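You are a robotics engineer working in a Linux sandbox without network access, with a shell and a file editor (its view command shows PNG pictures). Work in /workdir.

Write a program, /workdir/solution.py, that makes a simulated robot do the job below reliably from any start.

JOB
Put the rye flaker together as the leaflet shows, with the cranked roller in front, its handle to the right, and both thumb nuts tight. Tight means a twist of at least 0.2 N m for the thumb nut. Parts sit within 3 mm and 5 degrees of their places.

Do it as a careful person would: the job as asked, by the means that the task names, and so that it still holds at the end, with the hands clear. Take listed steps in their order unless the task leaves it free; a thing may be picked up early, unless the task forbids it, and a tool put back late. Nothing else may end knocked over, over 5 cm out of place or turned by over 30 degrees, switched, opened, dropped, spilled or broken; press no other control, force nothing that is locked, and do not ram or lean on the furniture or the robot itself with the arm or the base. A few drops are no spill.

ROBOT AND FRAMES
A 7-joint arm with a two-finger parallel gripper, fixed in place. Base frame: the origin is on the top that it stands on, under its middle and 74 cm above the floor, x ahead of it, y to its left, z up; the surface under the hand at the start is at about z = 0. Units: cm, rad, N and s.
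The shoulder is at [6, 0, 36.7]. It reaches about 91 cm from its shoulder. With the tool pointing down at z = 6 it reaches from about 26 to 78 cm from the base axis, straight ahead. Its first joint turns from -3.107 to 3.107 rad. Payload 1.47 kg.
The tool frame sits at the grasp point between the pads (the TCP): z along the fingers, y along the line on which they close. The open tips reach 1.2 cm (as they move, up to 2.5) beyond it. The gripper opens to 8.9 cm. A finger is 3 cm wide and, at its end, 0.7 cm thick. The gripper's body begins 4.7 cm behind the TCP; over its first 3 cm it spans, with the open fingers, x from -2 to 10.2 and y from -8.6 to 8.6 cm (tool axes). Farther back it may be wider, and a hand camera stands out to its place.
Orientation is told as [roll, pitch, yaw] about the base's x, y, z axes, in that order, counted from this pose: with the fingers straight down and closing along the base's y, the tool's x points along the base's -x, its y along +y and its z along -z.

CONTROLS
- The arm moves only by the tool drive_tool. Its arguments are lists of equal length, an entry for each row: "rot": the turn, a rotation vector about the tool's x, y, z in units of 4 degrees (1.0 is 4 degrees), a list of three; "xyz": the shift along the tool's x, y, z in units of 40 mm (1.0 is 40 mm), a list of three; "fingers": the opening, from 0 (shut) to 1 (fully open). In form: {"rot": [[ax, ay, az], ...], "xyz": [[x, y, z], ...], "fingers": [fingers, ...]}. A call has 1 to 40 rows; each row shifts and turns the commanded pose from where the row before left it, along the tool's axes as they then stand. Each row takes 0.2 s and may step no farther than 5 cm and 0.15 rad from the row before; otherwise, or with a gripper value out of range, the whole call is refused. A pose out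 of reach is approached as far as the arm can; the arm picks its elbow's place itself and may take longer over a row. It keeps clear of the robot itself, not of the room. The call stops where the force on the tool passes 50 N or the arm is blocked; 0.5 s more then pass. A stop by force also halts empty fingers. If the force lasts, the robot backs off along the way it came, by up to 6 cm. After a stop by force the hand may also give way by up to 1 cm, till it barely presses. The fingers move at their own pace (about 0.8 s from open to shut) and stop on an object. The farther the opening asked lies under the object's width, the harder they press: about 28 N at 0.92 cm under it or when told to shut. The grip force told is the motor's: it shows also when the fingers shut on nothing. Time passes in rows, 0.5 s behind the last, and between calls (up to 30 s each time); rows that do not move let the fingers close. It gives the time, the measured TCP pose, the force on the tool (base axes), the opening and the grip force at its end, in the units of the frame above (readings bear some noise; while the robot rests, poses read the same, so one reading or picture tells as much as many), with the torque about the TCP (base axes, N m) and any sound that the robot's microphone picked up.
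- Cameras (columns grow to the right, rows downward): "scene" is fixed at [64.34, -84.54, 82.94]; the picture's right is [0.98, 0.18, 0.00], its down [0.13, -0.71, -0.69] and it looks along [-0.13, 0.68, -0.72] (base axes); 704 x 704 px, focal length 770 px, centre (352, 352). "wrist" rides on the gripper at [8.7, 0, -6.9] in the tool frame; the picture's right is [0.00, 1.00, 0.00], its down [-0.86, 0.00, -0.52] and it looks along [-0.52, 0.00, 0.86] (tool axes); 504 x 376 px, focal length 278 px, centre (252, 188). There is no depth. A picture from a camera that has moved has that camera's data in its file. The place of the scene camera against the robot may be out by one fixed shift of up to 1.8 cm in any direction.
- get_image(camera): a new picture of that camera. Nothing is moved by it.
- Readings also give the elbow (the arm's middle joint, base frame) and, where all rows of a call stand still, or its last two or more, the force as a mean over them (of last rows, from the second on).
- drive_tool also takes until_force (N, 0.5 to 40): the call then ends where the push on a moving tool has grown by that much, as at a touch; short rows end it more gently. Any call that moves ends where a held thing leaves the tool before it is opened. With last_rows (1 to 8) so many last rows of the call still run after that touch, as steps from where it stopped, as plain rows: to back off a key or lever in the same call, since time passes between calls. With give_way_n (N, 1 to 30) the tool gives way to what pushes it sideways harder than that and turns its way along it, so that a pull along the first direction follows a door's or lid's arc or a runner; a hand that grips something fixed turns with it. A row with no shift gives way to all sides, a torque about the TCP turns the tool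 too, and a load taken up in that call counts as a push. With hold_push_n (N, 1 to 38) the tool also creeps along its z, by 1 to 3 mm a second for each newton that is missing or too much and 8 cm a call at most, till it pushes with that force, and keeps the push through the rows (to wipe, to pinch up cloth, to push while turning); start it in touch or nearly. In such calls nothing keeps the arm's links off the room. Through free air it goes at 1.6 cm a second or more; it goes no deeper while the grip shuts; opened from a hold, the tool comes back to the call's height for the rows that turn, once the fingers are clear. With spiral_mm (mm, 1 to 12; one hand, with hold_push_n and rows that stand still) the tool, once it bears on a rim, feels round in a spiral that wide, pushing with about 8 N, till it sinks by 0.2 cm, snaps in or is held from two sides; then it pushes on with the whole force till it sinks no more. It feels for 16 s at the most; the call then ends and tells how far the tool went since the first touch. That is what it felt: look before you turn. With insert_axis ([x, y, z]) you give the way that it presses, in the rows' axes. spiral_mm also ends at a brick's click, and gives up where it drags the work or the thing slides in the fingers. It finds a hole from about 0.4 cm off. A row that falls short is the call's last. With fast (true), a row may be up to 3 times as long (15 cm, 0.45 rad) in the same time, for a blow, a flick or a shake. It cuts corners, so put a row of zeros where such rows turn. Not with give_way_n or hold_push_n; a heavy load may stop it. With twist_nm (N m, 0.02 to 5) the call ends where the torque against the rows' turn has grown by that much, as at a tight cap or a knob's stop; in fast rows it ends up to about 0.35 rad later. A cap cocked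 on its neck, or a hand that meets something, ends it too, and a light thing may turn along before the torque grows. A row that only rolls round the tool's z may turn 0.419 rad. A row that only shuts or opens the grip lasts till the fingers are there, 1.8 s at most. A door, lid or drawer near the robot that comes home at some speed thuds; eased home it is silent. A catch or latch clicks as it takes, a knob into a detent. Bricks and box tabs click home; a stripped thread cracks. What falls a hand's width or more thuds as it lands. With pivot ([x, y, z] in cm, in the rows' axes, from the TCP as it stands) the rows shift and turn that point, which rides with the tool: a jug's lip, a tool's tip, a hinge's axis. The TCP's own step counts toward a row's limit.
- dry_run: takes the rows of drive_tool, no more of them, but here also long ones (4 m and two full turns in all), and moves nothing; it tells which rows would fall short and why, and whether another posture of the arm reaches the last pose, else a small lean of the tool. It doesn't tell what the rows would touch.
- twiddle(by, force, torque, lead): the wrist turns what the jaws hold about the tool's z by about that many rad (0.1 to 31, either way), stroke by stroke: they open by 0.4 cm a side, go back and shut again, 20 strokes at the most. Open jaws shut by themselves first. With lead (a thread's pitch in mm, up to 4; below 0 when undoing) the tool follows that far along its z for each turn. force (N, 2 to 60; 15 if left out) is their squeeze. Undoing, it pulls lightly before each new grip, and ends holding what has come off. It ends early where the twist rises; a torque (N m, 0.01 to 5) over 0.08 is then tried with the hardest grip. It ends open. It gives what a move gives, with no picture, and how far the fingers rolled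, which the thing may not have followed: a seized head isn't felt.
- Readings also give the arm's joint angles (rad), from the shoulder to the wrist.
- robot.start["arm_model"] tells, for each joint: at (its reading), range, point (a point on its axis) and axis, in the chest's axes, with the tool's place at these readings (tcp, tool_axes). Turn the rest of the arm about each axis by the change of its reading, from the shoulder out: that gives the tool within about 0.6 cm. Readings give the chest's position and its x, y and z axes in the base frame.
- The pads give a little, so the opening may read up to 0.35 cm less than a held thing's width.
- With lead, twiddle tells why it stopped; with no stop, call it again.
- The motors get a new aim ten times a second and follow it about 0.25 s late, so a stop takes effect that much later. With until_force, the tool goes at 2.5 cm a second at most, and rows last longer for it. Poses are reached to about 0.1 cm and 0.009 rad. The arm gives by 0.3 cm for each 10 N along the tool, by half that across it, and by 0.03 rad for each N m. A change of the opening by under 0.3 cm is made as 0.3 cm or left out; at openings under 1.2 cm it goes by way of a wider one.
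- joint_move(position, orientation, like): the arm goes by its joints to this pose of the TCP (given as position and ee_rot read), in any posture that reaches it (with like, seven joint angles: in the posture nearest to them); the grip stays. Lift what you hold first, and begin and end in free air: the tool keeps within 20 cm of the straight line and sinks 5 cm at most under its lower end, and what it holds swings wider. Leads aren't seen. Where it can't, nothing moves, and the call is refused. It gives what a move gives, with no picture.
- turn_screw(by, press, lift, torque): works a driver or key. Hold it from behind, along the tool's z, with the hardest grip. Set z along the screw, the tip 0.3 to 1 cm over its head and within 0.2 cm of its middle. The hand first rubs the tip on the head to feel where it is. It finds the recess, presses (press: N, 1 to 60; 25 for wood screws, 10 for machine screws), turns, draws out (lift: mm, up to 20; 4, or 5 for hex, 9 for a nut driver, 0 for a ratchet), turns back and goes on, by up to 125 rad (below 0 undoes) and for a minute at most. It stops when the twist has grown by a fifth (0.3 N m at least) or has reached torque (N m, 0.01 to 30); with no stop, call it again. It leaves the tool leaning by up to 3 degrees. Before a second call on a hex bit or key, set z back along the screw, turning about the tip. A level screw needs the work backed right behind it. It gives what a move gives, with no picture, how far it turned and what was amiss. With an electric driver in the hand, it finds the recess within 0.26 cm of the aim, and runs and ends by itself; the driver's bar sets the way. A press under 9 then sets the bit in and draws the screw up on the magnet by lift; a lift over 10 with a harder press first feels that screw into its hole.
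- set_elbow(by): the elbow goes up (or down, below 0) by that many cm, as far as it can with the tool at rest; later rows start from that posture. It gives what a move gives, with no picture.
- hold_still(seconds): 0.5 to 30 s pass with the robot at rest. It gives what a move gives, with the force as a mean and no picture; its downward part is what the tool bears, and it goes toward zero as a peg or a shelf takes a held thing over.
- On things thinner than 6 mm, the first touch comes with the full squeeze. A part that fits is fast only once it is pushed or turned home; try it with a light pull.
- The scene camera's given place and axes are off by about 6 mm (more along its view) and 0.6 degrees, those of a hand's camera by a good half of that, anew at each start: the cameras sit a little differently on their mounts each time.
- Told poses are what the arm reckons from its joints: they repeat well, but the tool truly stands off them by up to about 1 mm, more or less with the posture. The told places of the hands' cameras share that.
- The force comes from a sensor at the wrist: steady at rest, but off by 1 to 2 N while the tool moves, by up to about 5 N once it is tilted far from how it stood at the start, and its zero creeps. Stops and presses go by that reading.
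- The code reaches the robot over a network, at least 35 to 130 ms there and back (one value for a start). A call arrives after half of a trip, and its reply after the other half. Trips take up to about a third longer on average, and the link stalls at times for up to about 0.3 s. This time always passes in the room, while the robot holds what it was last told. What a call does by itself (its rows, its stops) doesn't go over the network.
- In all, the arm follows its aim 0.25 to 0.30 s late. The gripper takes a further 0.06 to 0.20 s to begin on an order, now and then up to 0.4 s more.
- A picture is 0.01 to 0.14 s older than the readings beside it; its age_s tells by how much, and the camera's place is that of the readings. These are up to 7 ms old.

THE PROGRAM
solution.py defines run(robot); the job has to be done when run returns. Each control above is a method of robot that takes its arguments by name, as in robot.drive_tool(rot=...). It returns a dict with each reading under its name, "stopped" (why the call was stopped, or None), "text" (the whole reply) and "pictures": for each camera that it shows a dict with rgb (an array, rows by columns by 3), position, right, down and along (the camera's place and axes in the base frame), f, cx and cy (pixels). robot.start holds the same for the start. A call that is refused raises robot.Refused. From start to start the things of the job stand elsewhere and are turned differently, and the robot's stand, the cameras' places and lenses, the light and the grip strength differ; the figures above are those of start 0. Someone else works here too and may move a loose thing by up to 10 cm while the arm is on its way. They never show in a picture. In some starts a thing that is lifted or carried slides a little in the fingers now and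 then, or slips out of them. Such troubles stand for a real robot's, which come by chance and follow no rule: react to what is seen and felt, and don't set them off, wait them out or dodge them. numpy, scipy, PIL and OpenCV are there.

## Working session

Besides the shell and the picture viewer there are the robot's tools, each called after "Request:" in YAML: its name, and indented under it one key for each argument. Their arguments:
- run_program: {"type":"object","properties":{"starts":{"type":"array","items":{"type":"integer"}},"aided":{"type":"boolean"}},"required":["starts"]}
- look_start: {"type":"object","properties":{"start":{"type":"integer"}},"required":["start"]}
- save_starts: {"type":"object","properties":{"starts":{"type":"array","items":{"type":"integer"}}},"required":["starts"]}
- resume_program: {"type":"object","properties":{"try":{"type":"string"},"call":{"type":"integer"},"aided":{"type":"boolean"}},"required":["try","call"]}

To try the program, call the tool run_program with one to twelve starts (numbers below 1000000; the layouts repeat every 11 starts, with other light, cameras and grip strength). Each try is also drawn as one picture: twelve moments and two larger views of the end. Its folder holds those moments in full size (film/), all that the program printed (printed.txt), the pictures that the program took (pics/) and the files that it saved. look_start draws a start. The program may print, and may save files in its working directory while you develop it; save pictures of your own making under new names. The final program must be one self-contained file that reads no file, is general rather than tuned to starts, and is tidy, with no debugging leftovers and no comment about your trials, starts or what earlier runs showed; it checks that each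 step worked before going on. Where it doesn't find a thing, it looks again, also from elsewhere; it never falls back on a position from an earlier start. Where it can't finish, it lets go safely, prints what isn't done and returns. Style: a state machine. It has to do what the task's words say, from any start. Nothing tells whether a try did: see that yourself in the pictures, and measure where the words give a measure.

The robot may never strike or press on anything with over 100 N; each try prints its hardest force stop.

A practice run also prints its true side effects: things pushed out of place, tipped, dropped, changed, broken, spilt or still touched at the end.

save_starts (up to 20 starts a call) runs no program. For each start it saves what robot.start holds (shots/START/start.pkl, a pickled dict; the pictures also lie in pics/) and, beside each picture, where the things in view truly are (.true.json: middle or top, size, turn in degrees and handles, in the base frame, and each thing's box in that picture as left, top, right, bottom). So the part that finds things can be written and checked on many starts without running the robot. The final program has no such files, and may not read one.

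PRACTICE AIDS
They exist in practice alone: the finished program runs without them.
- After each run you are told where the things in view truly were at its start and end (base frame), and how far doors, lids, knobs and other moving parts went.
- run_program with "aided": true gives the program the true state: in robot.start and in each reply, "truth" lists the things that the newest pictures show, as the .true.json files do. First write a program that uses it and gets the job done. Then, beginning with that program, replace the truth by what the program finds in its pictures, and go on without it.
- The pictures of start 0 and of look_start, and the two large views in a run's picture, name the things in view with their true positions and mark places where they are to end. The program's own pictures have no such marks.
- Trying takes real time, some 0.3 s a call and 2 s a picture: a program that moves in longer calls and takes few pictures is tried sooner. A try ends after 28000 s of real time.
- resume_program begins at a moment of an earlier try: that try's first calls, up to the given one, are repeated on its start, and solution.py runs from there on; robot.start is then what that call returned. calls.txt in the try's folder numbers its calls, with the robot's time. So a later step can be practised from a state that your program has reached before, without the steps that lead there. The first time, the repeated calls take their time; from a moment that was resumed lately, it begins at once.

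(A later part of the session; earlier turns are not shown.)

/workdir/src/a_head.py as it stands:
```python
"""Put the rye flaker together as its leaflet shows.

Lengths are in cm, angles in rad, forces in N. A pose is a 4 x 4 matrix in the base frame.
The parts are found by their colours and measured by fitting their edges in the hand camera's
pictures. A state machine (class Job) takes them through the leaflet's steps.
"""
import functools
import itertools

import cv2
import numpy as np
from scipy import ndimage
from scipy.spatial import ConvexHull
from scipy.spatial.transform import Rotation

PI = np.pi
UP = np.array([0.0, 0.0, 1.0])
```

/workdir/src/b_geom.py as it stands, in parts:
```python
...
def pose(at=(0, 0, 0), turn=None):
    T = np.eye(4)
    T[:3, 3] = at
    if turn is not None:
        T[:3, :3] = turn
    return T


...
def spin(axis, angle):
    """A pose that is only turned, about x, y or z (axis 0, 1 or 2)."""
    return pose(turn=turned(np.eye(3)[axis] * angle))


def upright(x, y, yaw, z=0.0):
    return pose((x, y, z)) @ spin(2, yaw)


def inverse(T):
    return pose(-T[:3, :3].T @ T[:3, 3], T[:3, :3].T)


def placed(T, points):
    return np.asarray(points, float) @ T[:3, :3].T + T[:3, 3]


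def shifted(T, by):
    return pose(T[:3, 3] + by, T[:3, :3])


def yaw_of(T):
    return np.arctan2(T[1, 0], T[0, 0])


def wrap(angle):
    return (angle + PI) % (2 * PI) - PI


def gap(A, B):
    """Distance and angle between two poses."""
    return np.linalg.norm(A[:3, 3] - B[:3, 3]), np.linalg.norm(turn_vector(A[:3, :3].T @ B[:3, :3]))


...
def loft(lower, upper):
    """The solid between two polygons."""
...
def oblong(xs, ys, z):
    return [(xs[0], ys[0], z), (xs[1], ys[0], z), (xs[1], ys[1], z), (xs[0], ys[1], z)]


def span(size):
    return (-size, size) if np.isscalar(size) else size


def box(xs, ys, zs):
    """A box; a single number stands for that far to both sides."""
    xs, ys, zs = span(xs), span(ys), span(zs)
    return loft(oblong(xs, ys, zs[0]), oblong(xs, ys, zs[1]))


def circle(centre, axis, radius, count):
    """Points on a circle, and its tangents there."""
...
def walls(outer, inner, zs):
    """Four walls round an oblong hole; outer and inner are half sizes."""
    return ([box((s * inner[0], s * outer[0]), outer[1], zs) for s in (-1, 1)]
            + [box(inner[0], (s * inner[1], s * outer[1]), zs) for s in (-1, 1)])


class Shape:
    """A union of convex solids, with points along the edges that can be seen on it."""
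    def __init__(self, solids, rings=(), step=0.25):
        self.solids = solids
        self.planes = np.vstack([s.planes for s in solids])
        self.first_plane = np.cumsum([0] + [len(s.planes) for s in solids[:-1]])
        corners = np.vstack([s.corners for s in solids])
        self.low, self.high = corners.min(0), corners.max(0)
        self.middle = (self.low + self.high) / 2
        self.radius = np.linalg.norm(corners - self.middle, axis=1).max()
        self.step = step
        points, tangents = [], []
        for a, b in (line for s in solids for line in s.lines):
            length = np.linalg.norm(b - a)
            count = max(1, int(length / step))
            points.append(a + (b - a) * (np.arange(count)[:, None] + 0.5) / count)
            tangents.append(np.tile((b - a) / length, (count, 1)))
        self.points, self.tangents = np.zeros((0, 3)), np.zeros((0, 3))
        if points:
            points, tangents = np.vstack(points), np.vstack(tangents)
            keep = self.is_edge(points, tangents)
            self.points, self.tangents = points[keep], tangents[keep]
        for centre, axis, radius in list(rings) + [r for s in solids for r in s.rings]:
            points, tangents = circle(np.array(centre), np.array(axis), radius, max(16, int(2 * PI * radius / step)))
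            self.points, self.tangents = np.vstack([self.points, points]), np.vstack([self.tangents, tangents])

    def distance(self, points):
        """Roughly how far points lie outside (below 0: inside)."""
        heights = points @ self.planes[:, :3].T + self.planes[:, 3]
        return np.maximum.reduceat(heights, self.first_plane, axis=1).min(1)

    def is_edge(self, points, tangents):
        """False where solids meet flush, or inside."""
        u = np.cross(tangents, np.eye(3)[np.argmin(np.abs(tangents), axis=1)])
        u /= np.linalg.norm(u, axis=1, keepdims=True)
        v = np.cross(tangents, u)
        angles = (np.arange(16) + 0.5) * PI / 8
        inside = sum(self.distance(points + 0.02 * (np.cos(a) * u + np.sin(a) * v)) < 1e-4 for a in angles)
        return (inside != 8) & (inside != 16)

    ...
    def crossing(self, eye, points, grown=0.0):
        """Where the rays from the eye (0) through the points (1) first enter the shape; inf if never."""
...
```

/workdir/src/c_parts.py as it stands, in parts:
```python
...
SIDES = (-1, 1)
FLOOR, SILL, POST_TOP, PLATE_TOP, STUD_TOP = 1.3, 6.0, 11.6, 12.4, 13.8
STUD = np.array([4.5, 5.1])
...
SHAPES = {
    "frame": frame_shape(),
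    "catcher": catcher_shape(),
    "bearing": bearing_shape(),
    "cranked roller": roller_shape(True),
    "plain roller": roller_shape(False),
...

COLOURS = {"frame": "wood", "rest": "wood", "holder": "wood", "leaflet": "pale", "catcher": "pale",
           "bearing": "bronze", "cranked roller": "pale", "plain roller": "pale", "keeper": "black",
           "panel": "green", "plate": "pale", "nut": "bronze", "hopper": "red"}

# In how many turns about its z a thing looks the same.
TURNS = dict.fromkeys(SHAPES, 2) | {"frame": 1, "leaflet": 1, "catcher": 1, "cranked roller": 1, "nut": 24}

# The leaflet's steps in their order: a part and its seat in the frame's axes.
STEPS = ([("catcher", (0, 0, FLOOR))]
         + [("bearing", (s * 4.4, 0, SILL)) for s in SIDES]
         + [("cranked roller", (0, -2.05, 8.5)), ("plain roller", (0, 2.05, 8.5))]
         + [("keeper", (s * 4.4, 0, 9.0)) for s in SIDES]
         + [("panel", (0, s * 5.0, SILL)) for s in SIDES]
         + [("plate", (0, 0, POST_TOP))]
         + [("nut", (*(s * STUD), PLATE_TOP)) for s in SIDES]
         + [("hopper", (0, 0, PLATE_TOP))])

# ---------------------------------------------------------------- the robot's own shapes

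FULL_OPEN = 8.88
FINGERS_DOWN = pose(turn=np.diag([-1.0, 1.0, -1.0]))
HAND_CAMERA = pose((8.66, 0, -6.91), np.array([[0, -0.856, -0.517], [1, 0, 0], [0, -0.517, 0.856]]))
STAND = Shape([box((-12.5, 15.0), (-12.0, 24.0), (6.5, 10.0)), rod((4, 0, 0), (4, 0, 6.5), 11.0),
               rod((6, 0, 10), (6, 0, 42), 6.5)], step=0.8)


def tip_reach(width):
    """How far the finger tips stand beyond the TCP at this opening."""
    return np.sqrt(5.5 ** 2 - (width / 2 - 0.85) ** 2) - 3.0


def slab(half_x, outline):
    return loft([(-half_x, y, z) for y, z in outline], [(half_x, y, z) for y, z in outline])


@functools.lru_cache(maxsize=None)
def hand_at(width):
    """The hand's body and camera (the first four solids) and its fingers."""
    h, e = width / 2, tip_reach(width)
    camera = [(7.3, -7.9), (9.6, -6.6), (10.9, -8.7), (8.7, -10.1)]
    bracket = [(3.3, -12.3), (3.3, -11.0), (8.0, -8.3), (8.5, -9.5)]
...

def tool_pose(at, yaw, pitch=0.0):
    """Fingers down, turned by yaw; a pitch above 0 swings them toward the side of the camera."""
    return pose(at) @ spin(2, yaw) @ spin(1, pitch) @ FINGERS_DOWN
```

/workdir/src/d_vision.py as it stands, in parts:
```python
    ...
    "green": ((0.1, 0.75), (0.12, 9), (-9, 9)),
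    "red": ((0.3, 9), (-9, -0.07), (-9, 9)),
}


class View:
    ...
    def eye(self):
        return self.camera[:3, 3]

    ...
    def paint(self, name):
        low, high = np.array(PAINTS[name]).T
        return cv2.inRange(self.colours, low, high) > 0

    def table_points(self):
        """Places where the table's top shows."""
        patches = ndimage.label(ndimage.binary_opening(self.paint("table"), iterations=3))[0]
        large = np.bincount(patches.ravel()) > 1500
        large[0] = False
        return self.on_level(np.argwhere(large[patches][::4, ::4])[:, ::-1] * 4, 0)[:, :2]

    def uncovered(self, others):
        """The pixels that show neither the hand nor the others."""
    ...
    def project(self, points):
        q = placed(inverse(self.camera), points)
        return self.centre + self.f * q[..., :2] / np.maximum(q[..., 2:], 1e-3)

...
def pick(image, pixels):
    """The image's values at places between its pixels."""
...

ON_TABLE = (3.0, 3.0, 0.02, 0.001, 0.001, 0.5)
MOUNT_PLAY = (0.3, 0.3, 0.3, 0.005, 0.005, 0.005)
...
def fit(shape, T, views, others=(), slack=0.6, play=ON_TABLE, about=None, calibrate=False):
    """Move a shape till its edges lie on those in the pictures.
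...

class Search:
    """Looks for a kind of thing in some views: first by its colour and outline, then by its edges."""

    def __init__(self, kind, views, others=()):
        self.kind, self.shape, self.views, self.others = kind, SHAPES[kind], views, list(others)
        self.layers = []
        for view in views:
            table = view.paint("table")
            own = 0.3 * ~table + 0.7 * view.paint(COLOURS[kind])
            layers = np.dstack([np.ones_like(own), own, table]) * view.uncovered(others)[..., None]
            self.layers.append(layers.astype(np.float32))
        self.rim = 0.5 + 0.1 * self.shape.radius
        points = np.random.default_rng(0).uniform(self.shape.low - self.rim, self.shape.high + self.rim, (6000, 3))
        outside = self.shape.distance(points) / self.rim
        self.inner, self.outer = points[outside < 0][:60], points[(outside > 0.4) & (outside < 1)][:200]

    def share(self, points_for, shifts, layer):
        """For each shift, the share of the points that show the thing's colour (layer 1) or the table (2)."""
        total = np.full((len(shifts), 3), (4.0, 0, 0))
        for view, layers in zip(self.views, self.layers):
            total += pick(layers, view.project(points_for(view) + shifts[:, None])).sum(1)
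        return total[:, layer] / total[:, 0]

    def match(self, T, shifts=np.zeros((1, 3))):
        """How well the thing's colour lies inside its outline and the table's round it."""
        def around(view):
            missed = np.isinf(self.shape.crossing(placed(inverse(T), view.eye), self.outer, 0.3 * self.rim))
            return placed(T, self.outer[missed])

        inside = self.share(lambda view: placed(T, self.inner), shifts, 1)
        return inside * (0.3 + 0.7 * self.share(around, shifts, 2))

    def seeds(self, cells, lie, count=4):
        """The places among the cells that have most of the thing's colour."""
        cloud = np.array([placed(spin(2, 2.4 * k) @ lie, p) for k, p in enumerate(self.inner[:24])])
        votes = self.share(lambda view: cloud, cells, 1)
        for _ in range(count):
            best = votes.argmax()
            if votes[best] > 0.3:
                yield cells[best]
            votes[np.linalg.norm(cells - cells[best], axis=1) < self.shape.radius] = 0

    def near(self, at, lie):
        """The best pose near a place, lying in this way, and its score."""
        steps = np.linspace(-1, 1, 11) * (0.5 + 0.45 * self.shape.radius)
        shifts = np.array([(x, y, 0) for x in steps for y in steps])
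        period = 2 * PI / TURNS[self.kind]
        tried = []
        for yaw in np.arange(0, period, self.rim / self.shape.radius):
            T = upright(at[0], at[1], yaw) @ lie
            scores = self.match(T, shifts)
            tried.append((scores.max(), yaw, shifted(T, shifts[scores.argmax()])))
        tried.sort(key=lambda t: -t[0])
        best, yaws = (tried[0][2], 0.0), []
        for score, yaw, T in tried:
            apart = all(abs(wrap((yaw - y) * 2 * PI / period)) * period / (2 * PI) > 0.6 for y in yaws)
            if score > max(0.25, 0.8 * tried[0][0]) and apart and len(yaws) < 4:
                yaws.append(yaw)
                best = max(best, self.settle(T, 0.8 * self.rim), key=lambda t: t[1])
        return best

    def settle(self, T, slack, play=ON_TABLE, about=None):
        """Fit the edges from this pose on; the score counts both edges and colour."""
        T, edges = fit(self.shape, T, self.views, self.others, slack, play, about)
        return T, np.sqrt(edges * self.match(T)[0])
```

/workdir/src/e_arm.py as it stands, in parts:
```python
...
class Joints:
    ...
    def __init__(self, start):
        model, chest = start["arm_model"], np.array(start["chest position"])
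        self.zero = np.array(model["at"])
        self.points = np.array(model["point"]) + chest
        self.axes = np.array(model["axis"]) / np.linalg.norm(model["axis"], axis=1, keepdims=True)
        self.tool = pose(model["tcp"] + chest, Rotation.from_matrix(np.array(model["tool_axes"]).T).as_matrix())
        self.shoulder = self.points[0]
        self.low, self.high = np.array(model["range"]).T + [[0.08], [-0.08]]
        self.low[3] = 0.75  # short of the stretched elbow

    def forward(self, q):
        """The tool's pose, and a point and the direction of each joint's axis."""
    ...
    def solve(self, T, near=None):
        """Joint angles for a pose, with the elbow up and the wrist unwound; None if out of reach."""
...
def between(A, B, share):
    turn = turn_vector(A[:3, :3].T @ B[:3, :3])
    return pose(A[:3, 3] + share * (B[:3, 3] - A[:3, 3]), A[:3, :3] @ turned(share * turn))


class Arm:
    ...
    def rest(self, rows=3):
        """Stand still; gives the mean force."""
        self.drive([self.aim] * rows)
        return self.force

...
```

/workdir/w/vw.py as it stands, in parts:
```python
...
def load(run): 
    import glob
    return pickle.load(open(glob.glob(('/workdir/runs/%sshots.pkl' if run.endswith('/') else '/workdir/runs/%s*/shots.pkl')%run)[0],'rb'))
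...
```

```bash
cd /workdir && python3 - <<'E'
s=open('src/c_parts.py').read()
a=s.index("COLOURS = {"); b=s.index("# ---------------------------------------------------------------- the robot's own")
s=s[:a]+'''COLOURS = {"frame": "wood", "rest": "wood", "holder": "wood", "leaflet": "pale", "catcher": "pale",
           "bearing": "bronze", "cranked roller": "pale", "plain roller": "pale", "keeper": "black",
           "panel": "green", "plate": "pale", "nut": "bronze", "hopper": "red"}

# A spot of another colour that tells which way round a thing is.
MARKS = {"catcher": ("blue", (0, -7.0, 1.8)), "cranked roller": ("red", (9.4, 0, -5.85))}

# In how many turns about its z a thing looks the same.
TURNS = dict.fromkeys(SHAPES, 2) | {"frame": 1, "leaflet": 1, "catcher": 1, "cranked roller": 1, "nut": 12}

# What a carrier holds at the start, and its slots.
CARRIED = {"rest": (("cranked roller", "plain roller"), [(0, s * 3.85, 7.8) for s in SIDES]),
           "holder": (("panel", "panel"), [(0, s * 2.75, 0.5) for s in SIDES])}

# The leaflet's steps in their order: a part, its seat in the frame's axes, and how high over
# the seat it first meets its guides.
Step = collections.namedtuple("Step", "kind seat entry")
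STEPS = ([Step("catcher", (0, 0, FLOOR), 1.2)]
         + [Step("bearing", (s * 4.4, 0, SILL), 5.6) for s in SIDES]
         + [Step("cranked roller", (0, -2.05, 8.5), 1.4), Step("plain roller", (0, 2.05, 8.5), 1.4)]
         + [Step("keeper", (s * 4.4, 0, 9.0), 2.6) for s in SIDES]
         + [Step("panel", (0, s * 5.0, SILL), 5.6) for s in SIDES]
         + [Step("plate", (0, 0, POST_TOP), 2.2)]
         + [Step("nut", (*(s * STUD), PLATE_TOP), 1.4) for s in SIDES]
         + [Step("hopper", (0, 0, PLATE_TOP), 1.4)])

# Ways to pinch a part, in its own axes: the heading of the line on which the fingers close, the
# point between the pads, the width there, the lowest height for the tips, how far the tips reach
# past the point, and how much less this way is liked.
Pinch = collections.namedtuple("Pinch", "heading point width low past cost", defaults=(1.2, 0.0))
ALONG_X, ALONG_Y = 0.0, PI / 2
DRUM_ENDS = Pinch(ALONG_X, (0, 0, 0), 3.0, -9, past=-1.0, cost=0.3)
DRUM = Pinch(ALONG_Y, (0, 0, 0), 4.0, -1.4, past=1.4)
PINCHES = {
    "catcher": [Pinch(ALONG_X, (0, y, 1.7), 5.6, 0.7, cost=0.1 * abs(y + 2)) for y in (-3.8, -2, 0, 2, 3.8)]
    + [Pinch(ALONG_Y, (x, 5.4, 2.4), 0.2, 1.4, cost=2) for x in (-0.5, 0, 0.5)]
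    + [Pinch(ALONG_X, (s * 2.7, y, 2.2), 0.2, 1.0, cost=2) for s in SIDES for y in (-2, 0, 2)],
    "bearing": [Pinch(ALONG_X, (0, y, 1.5), 1.6, 0.8, cost=abs(y)) for y in (0, -1.5, 1.5)]
    + [Pinch(ALONG_Y, (0, 0, 1.5), 7.9, 0.4, cost=2)],
    "cranked roller": [DRUM, DRUM_ENDS],
    "plain roller": [DRUM, DRUM_ENDS],
    "keeper": [Pinch(ALONG_X, (0, y, 1.25), 1.6, 0.7, cost=abs(y)) for y in (0, -1.5, 1.5)]
    + [Pinch(ALONG_Y, (0, 0, 1.25), 7.9, 0.3, cost=2)],
    "panel": [Pinch(ALONG_Y, (x, 0, 4.6), 0.4, 3.8, cost=abs(x)) for x in (0, -1.5, 1.5)]
    + [Pinch(ALONG_X, (0, 0, 3.6), 7.9, 2.6, cost=2)],
    "plate": [Pinch(ALONG_X, (0, 0, 1.5), 3.9, 1.0), Pinch(ALONG_Y, (0, 0, 1.5), 5.3, 1.0, cost=0.1)],
    "nut": [Pinch(k * PI / 6, (0, 0, 1.0), 2.6, 0.35) for k in range(6)],
    "hopper": [Pinch(ALONG_X, (0, y, 5.9), 5.54, 4.7, cost=0.5 * abs(y)) for y in (0, -2, 2)]
    + [Pinch(ALONG_Y, (x, s * 4.52, 6.3), 0.1, 5.3, cost=2) for s in SIDES for x in (-0.7, 0, 0.7)]
    + [Pinch(ALONG_X, (s * 2.72, y, 6.3), 0.1, 5.3, cost=2) for s in SIDES for y in (-2, 0, 2)],
}

'''+s[b:]
a=s.index("@functools.lru_cache(maxsize=None)\ndef hand_at"); b=s.index("def tool_pose")
s=s[:a]+'''def body_shape():
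    """The hand without its fingers, with the camera on its bracket."""
    camera = [(7.3, -7.9), (9.6, -6.6), (10.9, -8.7), (8.7, -10.1)]
    bracket = [(3.3, -12.3), (3.3, -11.0), (8.0, -8.3), (8.5, -9.5)]
    solids = [loft(oblong(span(2.4), span(5.0), -4.7), oblong(span(3.8), span(5.0), -15.0)),
              box((-5.6, -2.9), 1.5, (-12.0, -8.3))]
    for half_y, outline in ((1.3, camera), (0.6, bracket)):
        solids.append(loft([(x, -half_y, z) for x, z in outline], [(x, half_y, z) for x, z in outline]))
    return Shape(solids, step=0.8)


BODY = body_shape()


@functools.lru_cache(maxsize=None)
def fingers_at(width):
    h, e = width / 2, tip_reach(width)
    knuckle = [(h + 0.5, e - 4.2), (h + 1.7, e - 4.1), (h + 5.1, e - 6.6), (h + 4.3, e - 8.8), (h + 0.5, e - 5.2)]
    link = [(h + 0.5, e - 4.2), (h + 1.6, e - 5.0), (2.6, -6.8), (1.4, -6.4)]
    solids = []
    for s in SIDES:
        solids += [box(1.55, (s * h, s * (h + 0.75)), (e - 4.2, e)),
                   box(0.95, (s * (h + 0.75), s * (h + 1.4)), (e - 4.2, e - 1.0)),
                   slab(1.3, [(s * y, z) for y, z in knuckle]),
                   slab(1.4, [(s * y, z) for y, z in link])]
    return Shape(solids, step=0.45)


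def finger_shape(width):
    return fingers_at(round(float(np.clip(width, 0.1, FULL_OPEN)), 1))


'''+s[b:]
open('src/c_parts.py','w').write(s)

s=open('src/a_head.py').read().replace("import functools","import collections\nimport functools").replace("import ConvexHull","import ConvexHull, cKDTree")
open('src/a_head.py','w').write(s)

s=open('src/b_geom.py').read()
s=s.replace('''        corners = np.vstack([s.corners for s in solids])
        self.low, self.high = corners.min(0), corners.max(0)''','''        self.corners = np.vstack([s.corners for s in solids])
        self.low, self.high = self.corners.min(0), self.corners.max(0)''').replace("np.linalg.norm(corners - self.middle, axis=1).max()","np.linalg.norm(self.corners - self.middle, axis=1).max()")
s=s.replace('''np.vstack([self.tangents, tangents])

''','''np.vstack([self.tangents, tangents])
        tubes = [np.linspace(s.corners[:12], s.corners[12:], 6).reshape(-1, 3) for s in solids if s.tube]
        self.probes = np.vstack([self.corners, self.points] + tubes)

''')
s=s.replace('''    def is_edge(self''','''    def nearest(self, points, most):
        """The least distance of these points, if it is under `most`."""
        points = points[np.all((points > self.low - most) & (points < self.high + most), axis=1)]
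        return min(most, self.distance(points).min()) if len(points) else most

    def is_edge(self''')
s+='''

def apart(shape, T, other, U, most):
    """The room between two placed shapes, if it is under `most`."""
    if np.linalg.norm(placed(T, shape.middle) - placed(U, other.middle)) > shape.radius + other.radius + most:
        return most
    into = inverse(U) @ T
    return shape.nearest(placed(inverse(into), other.probes), other.nearest(placed(into, shape.probes), most))
'''
open('src/b_geom.py','w').write(s)

s=open('src/d_vision.py').read()
s=s.replace('''    "red": ((0.3, 9), (-9, -0.07), (-9, 9)),
''','''    "red": ((0.3, 9), (-9, -0.07), (-9, 9)),
    "blue": ((-9, 0.12), (-9, -0.035), (-9, 9)),
''')
a=s.index("class Search:")
s=s[:a]+'''class Search:
    """Looks for a kind of thing in some views: first by its colour and outline, then by its edges."""

    def __init__(self, kind, views, others=()):
        self.kind, self.shape, self.others = kind, SHAPES[kind], list(others)
        self.layers = {}
        for view in views:
            table = view.paint("table")
            own = 0.3 * ~table + 0.7 * view.paint(COLOURS[kind])
            mark = view.paint(MARKS[kind][0]) if kind in MARKS else table
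            layers = np.dstack([np.ones_like(own), own, table, mark]) * view.uncovered(others)[..., None]
            self.layers[view] = layers.astype(np.float32)
        self.rim = 0.5 + 0.1 * self.shape.radius
        points = np.random.default_rng(0).uniform(self.shape.low - self.rim, self.shape.high + self.rim, (6000, 3))
        outside = self.shape.distance(points) / self.rim
        self.inner, self.outer = points[outside < 0][:60], points[(outside > 0.4) & (outside < 1)][:200]

    def best_views(self, T):
        """The few views that show most of a thing at this pose."""
        shown = {view: pick(layers, view.project(placed(T, self.inner)))[:, 0].mean() ** 2
                 / np.linalg.norm(view.eye - T[:3, 3]) for view, layers in self.layers.items()}
        return sorted(shown, key=shown.get)[-4:]

    def shares(self, views, points_for, shifts):
        """For each shift, the shares of the points that show the thing's colour, the table and the mark."""
        total = np.full((len(shifts), 4), (4.0, 0, 0, 0))
        for view in views:
            total += pick(self.layers[view], view.project(points_for(view) + shifts[:, None])).sum(1)
        return (total[:, 1:] / total[:, :1]).T

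    def match(self, views, T, shifts=np.zeros((1, 3))):
        """How well the thing's colour lies inside its outline and the table's round it."""
        def around(view):
            missed = np.isinf(self.shape.crossing(placed(inverse(T), view.eye), self.outer, 0.3 * self.rim))
            return placed(T, self.outer[missed])

        score = self.shares(views, lambda view: placed(T, self.inner), shifts)[0]
        score *= 0.3 + 0.7 * self.shares(views, around, shifts)[1]
        if self.kind in MARKS:
            spot = placed(T, circle(np.array(MARKS[self.kind][1]), UP, 0.4, 12)[0])
            score *= 0.65 + 0.5 * self.shares(views, lambda view: spot, shifts)[2]
        return score

    def settle(self, T, slack, play=ON_TABLE, about=None):
        """Fit the edges from this pose on; the score counts both edges and colour."""
        views = self.best_views(T)
        T, edges = fit(self.shape, T, views, self.others, slack, play, about)
        return T, np.sqrt(edges * self.match(views, T)[0])

    def near(self, at, lie):
        """The best pose near a place, lying in this way, and its score."""
        steps = np.linspace(-1, 1, 11) * (0.5 + 0.45 * self.shape.radius)
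        shifts = np.array([(x, y, 0) for x in steps for y in steps])
        turns = TURNS[self.kind] if lie[2, 2] > 0.9 else 1
        views, tried = self.best_views(pose(at) @ lie), []
        for yaw in np.arange(0, 2 * PI / turns, self.rim / self.shape.radius):
            T = upright(at[0], at[1], yaw) @ lie
            scores = self.match(views, T, shifts)
            tried.append((scores.max(), yaw, shifted(T, shifts[scores.argmax()])))
        tried.sort(key=lambda t: -t[0])
        best, yaws = (tried[0][2], 0.0), []
        for score, yaw, T in tried:
            fresh = all(abs(wrap((yaw - y) * turns)) / turns > 0.6 for y in yaws)
            if score > max(0.25, 0.7 * tried[0][0]) and fresh and len(yaws) < 4:
                yaws.append(yaw)
                best = max(best, self.settle(T, 0.8 * self.rim), key=lambda t: t[1])
        return best

    def among(self, cells, lie=np.eye(4)):
        """The best pose at the cells that have most of the thing's colour, and its score."""
        cloud = np.array([placed(spin(2, 2.4 * k) @ lie, p) for k, p in enumerate(self.inner[:24])])
        votes = self.shares(self.layers, lambda view: cloud, cells)[0]
        best = (np.eye(4), 0.0)
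        for _ in range(5):
            if best[1] > SURE or votes.max() < 0.3:
                break
            at = cells[votes.argmax()]
            best = max(best, self.near(at, lie), key=lambda t: t[1])
            votes[np.linalg.norm(cells - at, axis=1) < self.shape.radius] = 0
        return best
'''
s=s.replace('ON_TABLE = (3.0','LIKELY, SURE = 0.58, 0.74  # scores of a search\nON_TABLE = (3.0')
open('src/d_vision.py','w').write(s)
s=open('src/e_arm.py').read()
s=s.replace("        self.low[3] = 0.75  # short of the stretched elbow","        self.low[1] = -0.6  # the elbow stays clear of the pole behind the arm\n        self.low[3] = 0.75  # and is never quite stretched")
open('src/e_arm.py','w').write(s)
E
cat > src/f_world.py <<'E'


# ---------------------------------------------------------------- what stands where

class Thing:
    def __init__(self, kind, T, carrier=None):
        self.kind, self.shape, self.T = kind, SHAPES[kind], T
        self.carrier = carrier  # the rest, holder or frame that it sits in

    @property
    def at(self):
        return self.T[:3, 3]


class World:
    """The things, the table and the walls, as far as they are known."""

    def __init__(self, joints):
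        self.joints = joints
        self.things = []
        self.clutter = []  # shapes over what has not been recognised
        self.table = np.zeros((0, 2))
        self.rim = self.walls = np.zeros((0, 3))

    def all(self, kind):
        return [thing for thing in self.things if thing.kind == kind]

    def one(self, kind):
        return next(iter(self.all(kind)), None)

    def riders(self, carrier):
        return [thing for thing in self.things if thing.carrier is carrier]

    def shapes(self, but=()):
        return [(thing.shape, thing.T) for thing in self.things if thing not in but]

    def move(self, thing, T):
        for rider in self.riders(thing):
            rider.T = T @ inverse(thing.T) @ rider.T
        thing.T = T

    def add_table(self, view):
        """Widen the known table. Till the leaflet tells where its front is, all its edges count as walls."""
        self.table = np.unique(np.round(np.vstack([self.table, view.table_points()]) * 2) / 2, axis=0)
        self.rim = self.walls = ConvexHull(self.table).equations

    def square_walls(self):
        along, back = self.one("leaflet").T[:2, :2].T
        self.walls = np.array([(*n, -np.max(self.table @ n)) for n in (along, -along, back)])

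    def inside_rim(self, points):
        return -np.max(np.asarray(points)[..., :2] @ self.rim[:, :2].T + self.rim[:, 2], axis=-1)

    def cells(self, centre=None, radius=95.0):
        """Places on the table, a centimetre apart."""
        centre = self.joints.shoulder if centre is None else centre
        steps = np.arange(-radius, radius + 1)
        cells = np.array(np.meshgrid(steps, steps, [0.0])).reshape(3, -1).T
        cells = cells[np.linalg.norm(cells, axis=1) <= radius] + (centre[0], centre[1], 0)
        return cells[self.inside_rim(cells) > 0]

    def covered(self, cells):
        """How far each cell is from the nearest place where the table's top was seen."""
        return cKDTree(self.table).query(cells[:, :2])[0]

    def room(self, shape, T, but=(), most=3.0):
        """The least room round a placed shape, the table left aside."""
        corners = placed(T, shape.corners)
        least = min(most, -np.max(corners[:, :2] @ self.walls[:, :2].T + self.walls[:, 2]) - 1.5)
        for other, U in self.shapes(but) + self.clutter + [(STAND, np.eye(4))]:
            least = apart(shape, T, other, U, least) if least > -1 else least
        return least

    def hand_room(self, T, width, but=(), most=3.0):
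        """The least room round the hand; its body is counted with a margin."""
        fingers = finger_shape(width)
        return min(self.room(fingers, T, but, most), placed(T, fingers.corners)[:, 2].min(),
                   self.room(BODY, T, but, most + 0.5) - 0.5, placed(T, BODY.corners)[:, 2].min() - 0.5)

    def arm_room(self, q, but=()):
        balls = self.joints.balls(q)
        least = min(balls[:, 2].min(), -np.max(balls[:4, :2] @ self.walls[:, :2].T + self.walls[:, 2]) - 1.5)
        for other, U in self.shapes(but) + self.clutter:
            least = other.nearest(placed(inverse(U), balls), least)
        return least - 6.0
E
cat > src/g_plan.py <<'E'


# ---------------------------------------------------------------- planning grips and ways

APPROACH = 7.0  # the hand takes its last look this far back from a grip
SNUG = 0.12  # the least room that the fingers need
PITCHES = np.radians([0, 10, -10, 20, -20, 30, -30, 38, -38, 45, -45, 52])


class Grip:
    """A way to hold a thing: `hold` is the thing's pose in the tool's axes."""

    def __init__(self, hold, width, pitch, cost):
        self.hold, self.width, self.pitch, self.cost = hold, width, pitch, cost
        self.opening = min(width + 2.0, FULL_OPEN)
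        self.loose = min(max(width + 0.9, 1.3), FULL_OPEN)

    def tool(self, T):
        """The tool's pose when the thing has the pose T."""
        return T @ inverse(self.hold)


def grips(kind, T):
    """The ways to grip a thing at this pose, the best liked first."""
    found = []
    for pinch in PINCHES[kind]:
        closing = T[:3, :3] @ (np.cos(pinch.heading), np.sin(pinch.heading), 0)
        if abs(closing[2]) > 0.2:
            continue
        low = max(T[2, 3] + pinch.low if T[2, 2] > 0.9 else 0.0, 0.2)
        for side, pitch in itertools.product(SIDES, PITCHES):
            tool = tool_pose((0, 0, 0), np.arctan2(closing[1], closing[0]) + side * PI / 2, pitch)
            tip = placed(T, pinch.point) + pinch.past * tool[:3, 2]
            tip[2] = max(tip[2], low + 1.55 * abs(np.sin(pitch)))
            tool = shifted(tool, tip - tip_reach(pinch.width) * tool[:3, 2])
            found.append(Grip(inverse(tool) @ T, pinch.width, pitch, pinch.cost + 2.5 * abs(pitch)))
    return sorted(found, key=lambda grip: grip.cost)


def backed(T, by):
    """The tool drawn back along its fingers."""
    return T @ pose((0, 0, -by))


def ways_in(step, frame):
    """The poses through which a part may go to its seat, in the frame's axes, for each way to do it."""
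    seat = pose(step.seat)
    if step.kind == "catcher":
        for start, stop in itertools.product((-11.9, -10.5, -9.5, -8.7, -8.0, -7.0), (-5.5, -6.5, -7.5, -8.5)):
            if start <= stop:
                yield [shifted(seat, by) for by in ((0, start, 13.5), (0, start, 0.1), (0, stop, 0.1))]
    else:
        lift = STUD_TOP + 1.5 - step.seat[2] + (2.0 if "roller" in step.kind else 0.0)
        for k in range(TURNS[step.kind]):
            end = seat @ spin(2, 2 * PI * k / TURNS[step.kind])
            yield [shifted(end, lift * UP), end]


def dense(poses, step=1.5):
    """The poses and others between them."""
    found = [poses[0]]
    for A, B in zip(poses, poses[1:]):
        count = int(np.ceil(max(gap(A, B)[0] / step, 1e-3)))
        found += [between(A, B, (k + 1) / count) for k in range(count)]
    return found


class Planner:
    def __init__(self, world):
        self.world, self.joints = world, world.joints
        self.barred = []  # tool poses that the robot would not go to

    def posture(self, T, but=(), near=None):
        """Joint angles for a tool pose with the arm clear, or None."""
        if any(far < 2.0 and angle < 0.1 for far, angle in (gap(T, U) for U in self.barred)):
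            return None
        q = self.joints.solve(T, near)
        return q if q is not None and self.world.arm_room(q, but) > 0.5 else None

    def followed(self, tools, but=()):
        """The arm's posture at the first of these tool poses, if it can go on through the rest."""
        first = q = self.posture(tools[0], but)
        for T in tools[1:]:
            q = None if q is None else self.posture(T, but, q)
        return None if q is None else first

    def pick_cost(self, thing, T, grip, but=()):
        """What it costs to take a thing from the pose T with this grip; inf if it can't be done."""
        tool, skip = grip.tool(T), (thing, *but)
        tools = [backed(tool, APPROACH), tool, shifted(tool, 4 * UP)]
        q = self.followed(tools, skip)
        if q is None or apart(finger_shape(grip.width + 0.6), tool, thing.shape, T, 1.0) < SNUG:
            return np.inf
        least = min(self.world.hand_room(U, grip.width, skip) for U in tools[1:])
        for U in dense(tools[:2], 2.5):
            least = min(least, self.world.hand_room(U, grip.opening, skip))
            if min(least, *(apart(s, U, thing.shape, T, 1.0) for s in (finger_shape(grip.opening), BODY))) < SNUG:
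                return np.inf
        return 1.2 * max(0.0, 1.0 - least) + 2 * max(0.0, 1.1 - q[3]) + max(0.0, abs(q[6]) - 2.5)

    def put_cost(self, thing, path, grip, but=()):
        """What it costs to lead a held thing along the path and let it go; inf if it can't be done."""
        skip, frame = (thing, *but), self.world.one("frame")
        end = grip.tool(path[-1])
        least = min(self.world.hand_room(end, width, skip) for width in (grip.width, grip.loose))
        if least < SNUG:
            return np.inf
        for T in dense(path, 2.0):
            least = min(least, self.world.hand_room(grip.tool(T), grip.width, skip))
            if least < SNUG or self.world.room(thing.shape, T, (*skip, frame, *self.world.riders(frame))) < 0.4:
                return np.inf
        tools = [grip.tool(T) for T in path] + [shifted(end, APPROACH * UP)]
        q = self.followed(tools, skip)
        if q is None or min(self.world.hand_room(U, grip.loose, skip) for U in dense(tools[-2:], 2.5)) < SNUG:
            return np.inf
        return 1.2 * max(0.0, 1.0 - least) + max(0.0, abs(q[6]) - 2.3)

    def way_in(self, thing, step, grip, but=()):
        """The cheapest way into the seat with this grip: its cost and its poses in the frame's axes."""
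        frame = self.world.one("frame")
        if abs(grip.pitch) > {"nut": 0.01, "catcher": 0.8}.get(step.kind, 0.4):
            return np.inf, None
        best = (np.inf, None)
        for path in ways_in(step, frame):
            cost = self.put_cost(thing, [frame.T @ T for T in path], grip, but)
            best = min(best, (cost, path), key=lambda b: b[0])
            if best[1] is not None and step.kind == "catcher":
                return best[0] + 0.4 * (path[0][1, 3] + 11.9), path
        return best

    def direct(self, thing, T, step, but=()):
        """The best grip that takes a thing from the pose T into its seat, or None."""
        best = (np.inf, None)
        for grip in grips(thing.kind, T) if T[2, 2] > 0.9 else []:
            if grip.cost >= best[0]:
                break
            cost = grip.cost + self.pick_cost(thing, T, grip, but)
            if cost < best[0]:
                best = min(best, (cost + self.way_in(thing, step, grip, but)[0], grip), key=lambda b: b[0])
        return best[1]

    def free_spots(self, thing):
        """Places in easy reach with room all round, the roomiest first."""
        world = self.world
        cells = world.cells(radius=60.0)[::7]
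        cells = cells[(np.linalg.norm(cells[:, :2] - self.joints.shoulder[:2], axis=1) > 34)]
        room = world.inside_rim(cells)
        for shape, T in world.shapes([thing]) + world.clutter:
            flat = np.clip(placed(inverse(T), cells), shape.low, shape.high)
            room = np.minimum(room, np.linalg.norm((placed(T, flat) - cells)[:, :2], axis=1))
        merit = np.minimum(room, thing.shape.radius + 7) - 0.03 * np.linalg.norm(cells - thing.at, axis=1)
        for _ in range(4):
            best = merit.argmax()
            yield cells[best]
            merit[np.linalg.norm(cells - cells[best], axis=1) < 8] = -np.inf

    def parking(self, thing, grip, step):
        """A pose on the table to which this grip can bring a thing, and from which it can be seated."""
        heading = yaw_of(grip.tool(thing.T)) - self.joints.bearing(thing.at) - yaw_of(grip.tool(np.eye(4)))
        for spot, turn in itertools.product(self.free_spots(thing), (0, 0.8, -0.8, 1.6, -1.6, 2.4, -2.4, PI)):
            T = upright(spot[0], spot[1], self.joints.bearing(spot) + heading + turn, -thing.shape.low[2])
            if np.isfinite(self.put_cost(thing, [shifted(T, 5 * UP), T], grip)):
                if step is None or self.direct(thing, T, step):
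                    return T
        return None

    def fetch(self, thing, step=None):
        """The best grip that brings a thing to a better place on the table, or None."""
        costs = [(grip.cost + self.pick_cost(thing, thing.T, grip), grip) for grip in grips(thing.kind, thing.T)]
        for cost, grip in sorted(costs, key=lambda c: c[0]):
            if np.isfinite(cost) and self.parking(thing, grip, step) is not None:
                return grip
        return None

    def viewpoints(self, target, distance, turns=(0, 0.8, -0.8, 1.6, -1.6, 2.4, -2.4),
                   pitches=(0.45, 0.25, 0.65, 0.05, 0.85, 1.0)):
        """Free tool poses from which the camera has the target before it."""
        for turn, pitch in itertools.product(turns, pitches):
            T = tool_pose((0, 0, 0), self.joints.bearing(target) + PI + turn, pitch)
            T = shifted(T, target - placed(T @ HAND_CAMERA, (0, -0.1 * distance, distance)))
            if self.world.hand_room(T, FULL_OPEN) > 2.0 and self.posture(T) is not None:
                yield T

    def hover(self, T, lift):
        """A pose above this one, and nearer to the middle of the arm's reach."""
        bearing, radius = self.joints.bearing(T[:3, 3]), self.joints.radius(T[:3, 3])
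        out = np.clip(np.clip(radius, 36, 58) - radius, -0.6 * lift, 0.9 * lift)
        return shifted(T, (out * np.cos(bearing), out * np.sin(bearing), lift))

    def room_at(self, T, q, width, load):
        """The least room round the arm, the hand and its load (a thing and its grip, or None)."""
        but = load[:1] if load else ()
        least = min(self.world.hand_room(T, width, but), self.world.arm_room(q, but))
        if load:
            thing, U = load[0], T @ load[1].hold
            least = min(least, self.world.room(thing.shape, U, but), placed(U, thing.shape.corners)[:, 2].min())
        return least

    def lifts(self, T, q, width, load):
        """Hovers that a straight line joins to this pose, with their heights and joint angles."""
        need = min(self.room_at(T, q, width, load), 1.0) - 0.3
        for upward in (True, False):
            near = q
            for lift in (0, 3, 6, 9, 12, 15, 18, 22, 26, 30):
                U = shifted(T, lift * UP) if upward else self.hover(T, lift)
                near = self.joints.solve(U, near) if lift else q
                room = -1 if near is None else self.room_at(U, near, width, load)
                if room < need:
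                    break
                if room > 2.0:
                    yield lift + (not upward), U, near

    def sweep_is_clear(self, start, end, width, load):
        count = int(np.abs((end - start) * (2.5, 2, 1, 1.5, 1, 1, 0.5)).max() / 0.1) + 2
        postures = np.linspace(start, end, count)
        return all(self.room_at(self.joints.forward(q)[0], q, width, load) > 2.0
                   for q in postures[np.argsort(np.abs(np.arange(count) - count / 2))])

    def route(self, T, q, goal, width, load):
        """A way from the pose T to the goal: a hover over each, and the joint angles at the two."""
        q_goal = self.joints.solve(goal)
        if q_goal is None:
            return None
        pairs = itertools.product(self.lifts(T, q, width, load), list(self.lifts(goal, q_goal, width, load)))
        for (_, start, q_start), (_, end, q_end) in sorted(pairs, key=lambda p: p[0][0] + p[1][0]):
            if self.sweep_is_clear(q_start, q_end, width, load):
                return start, q_start, end, q_end
        return None
E
```

```text
(no output)
```

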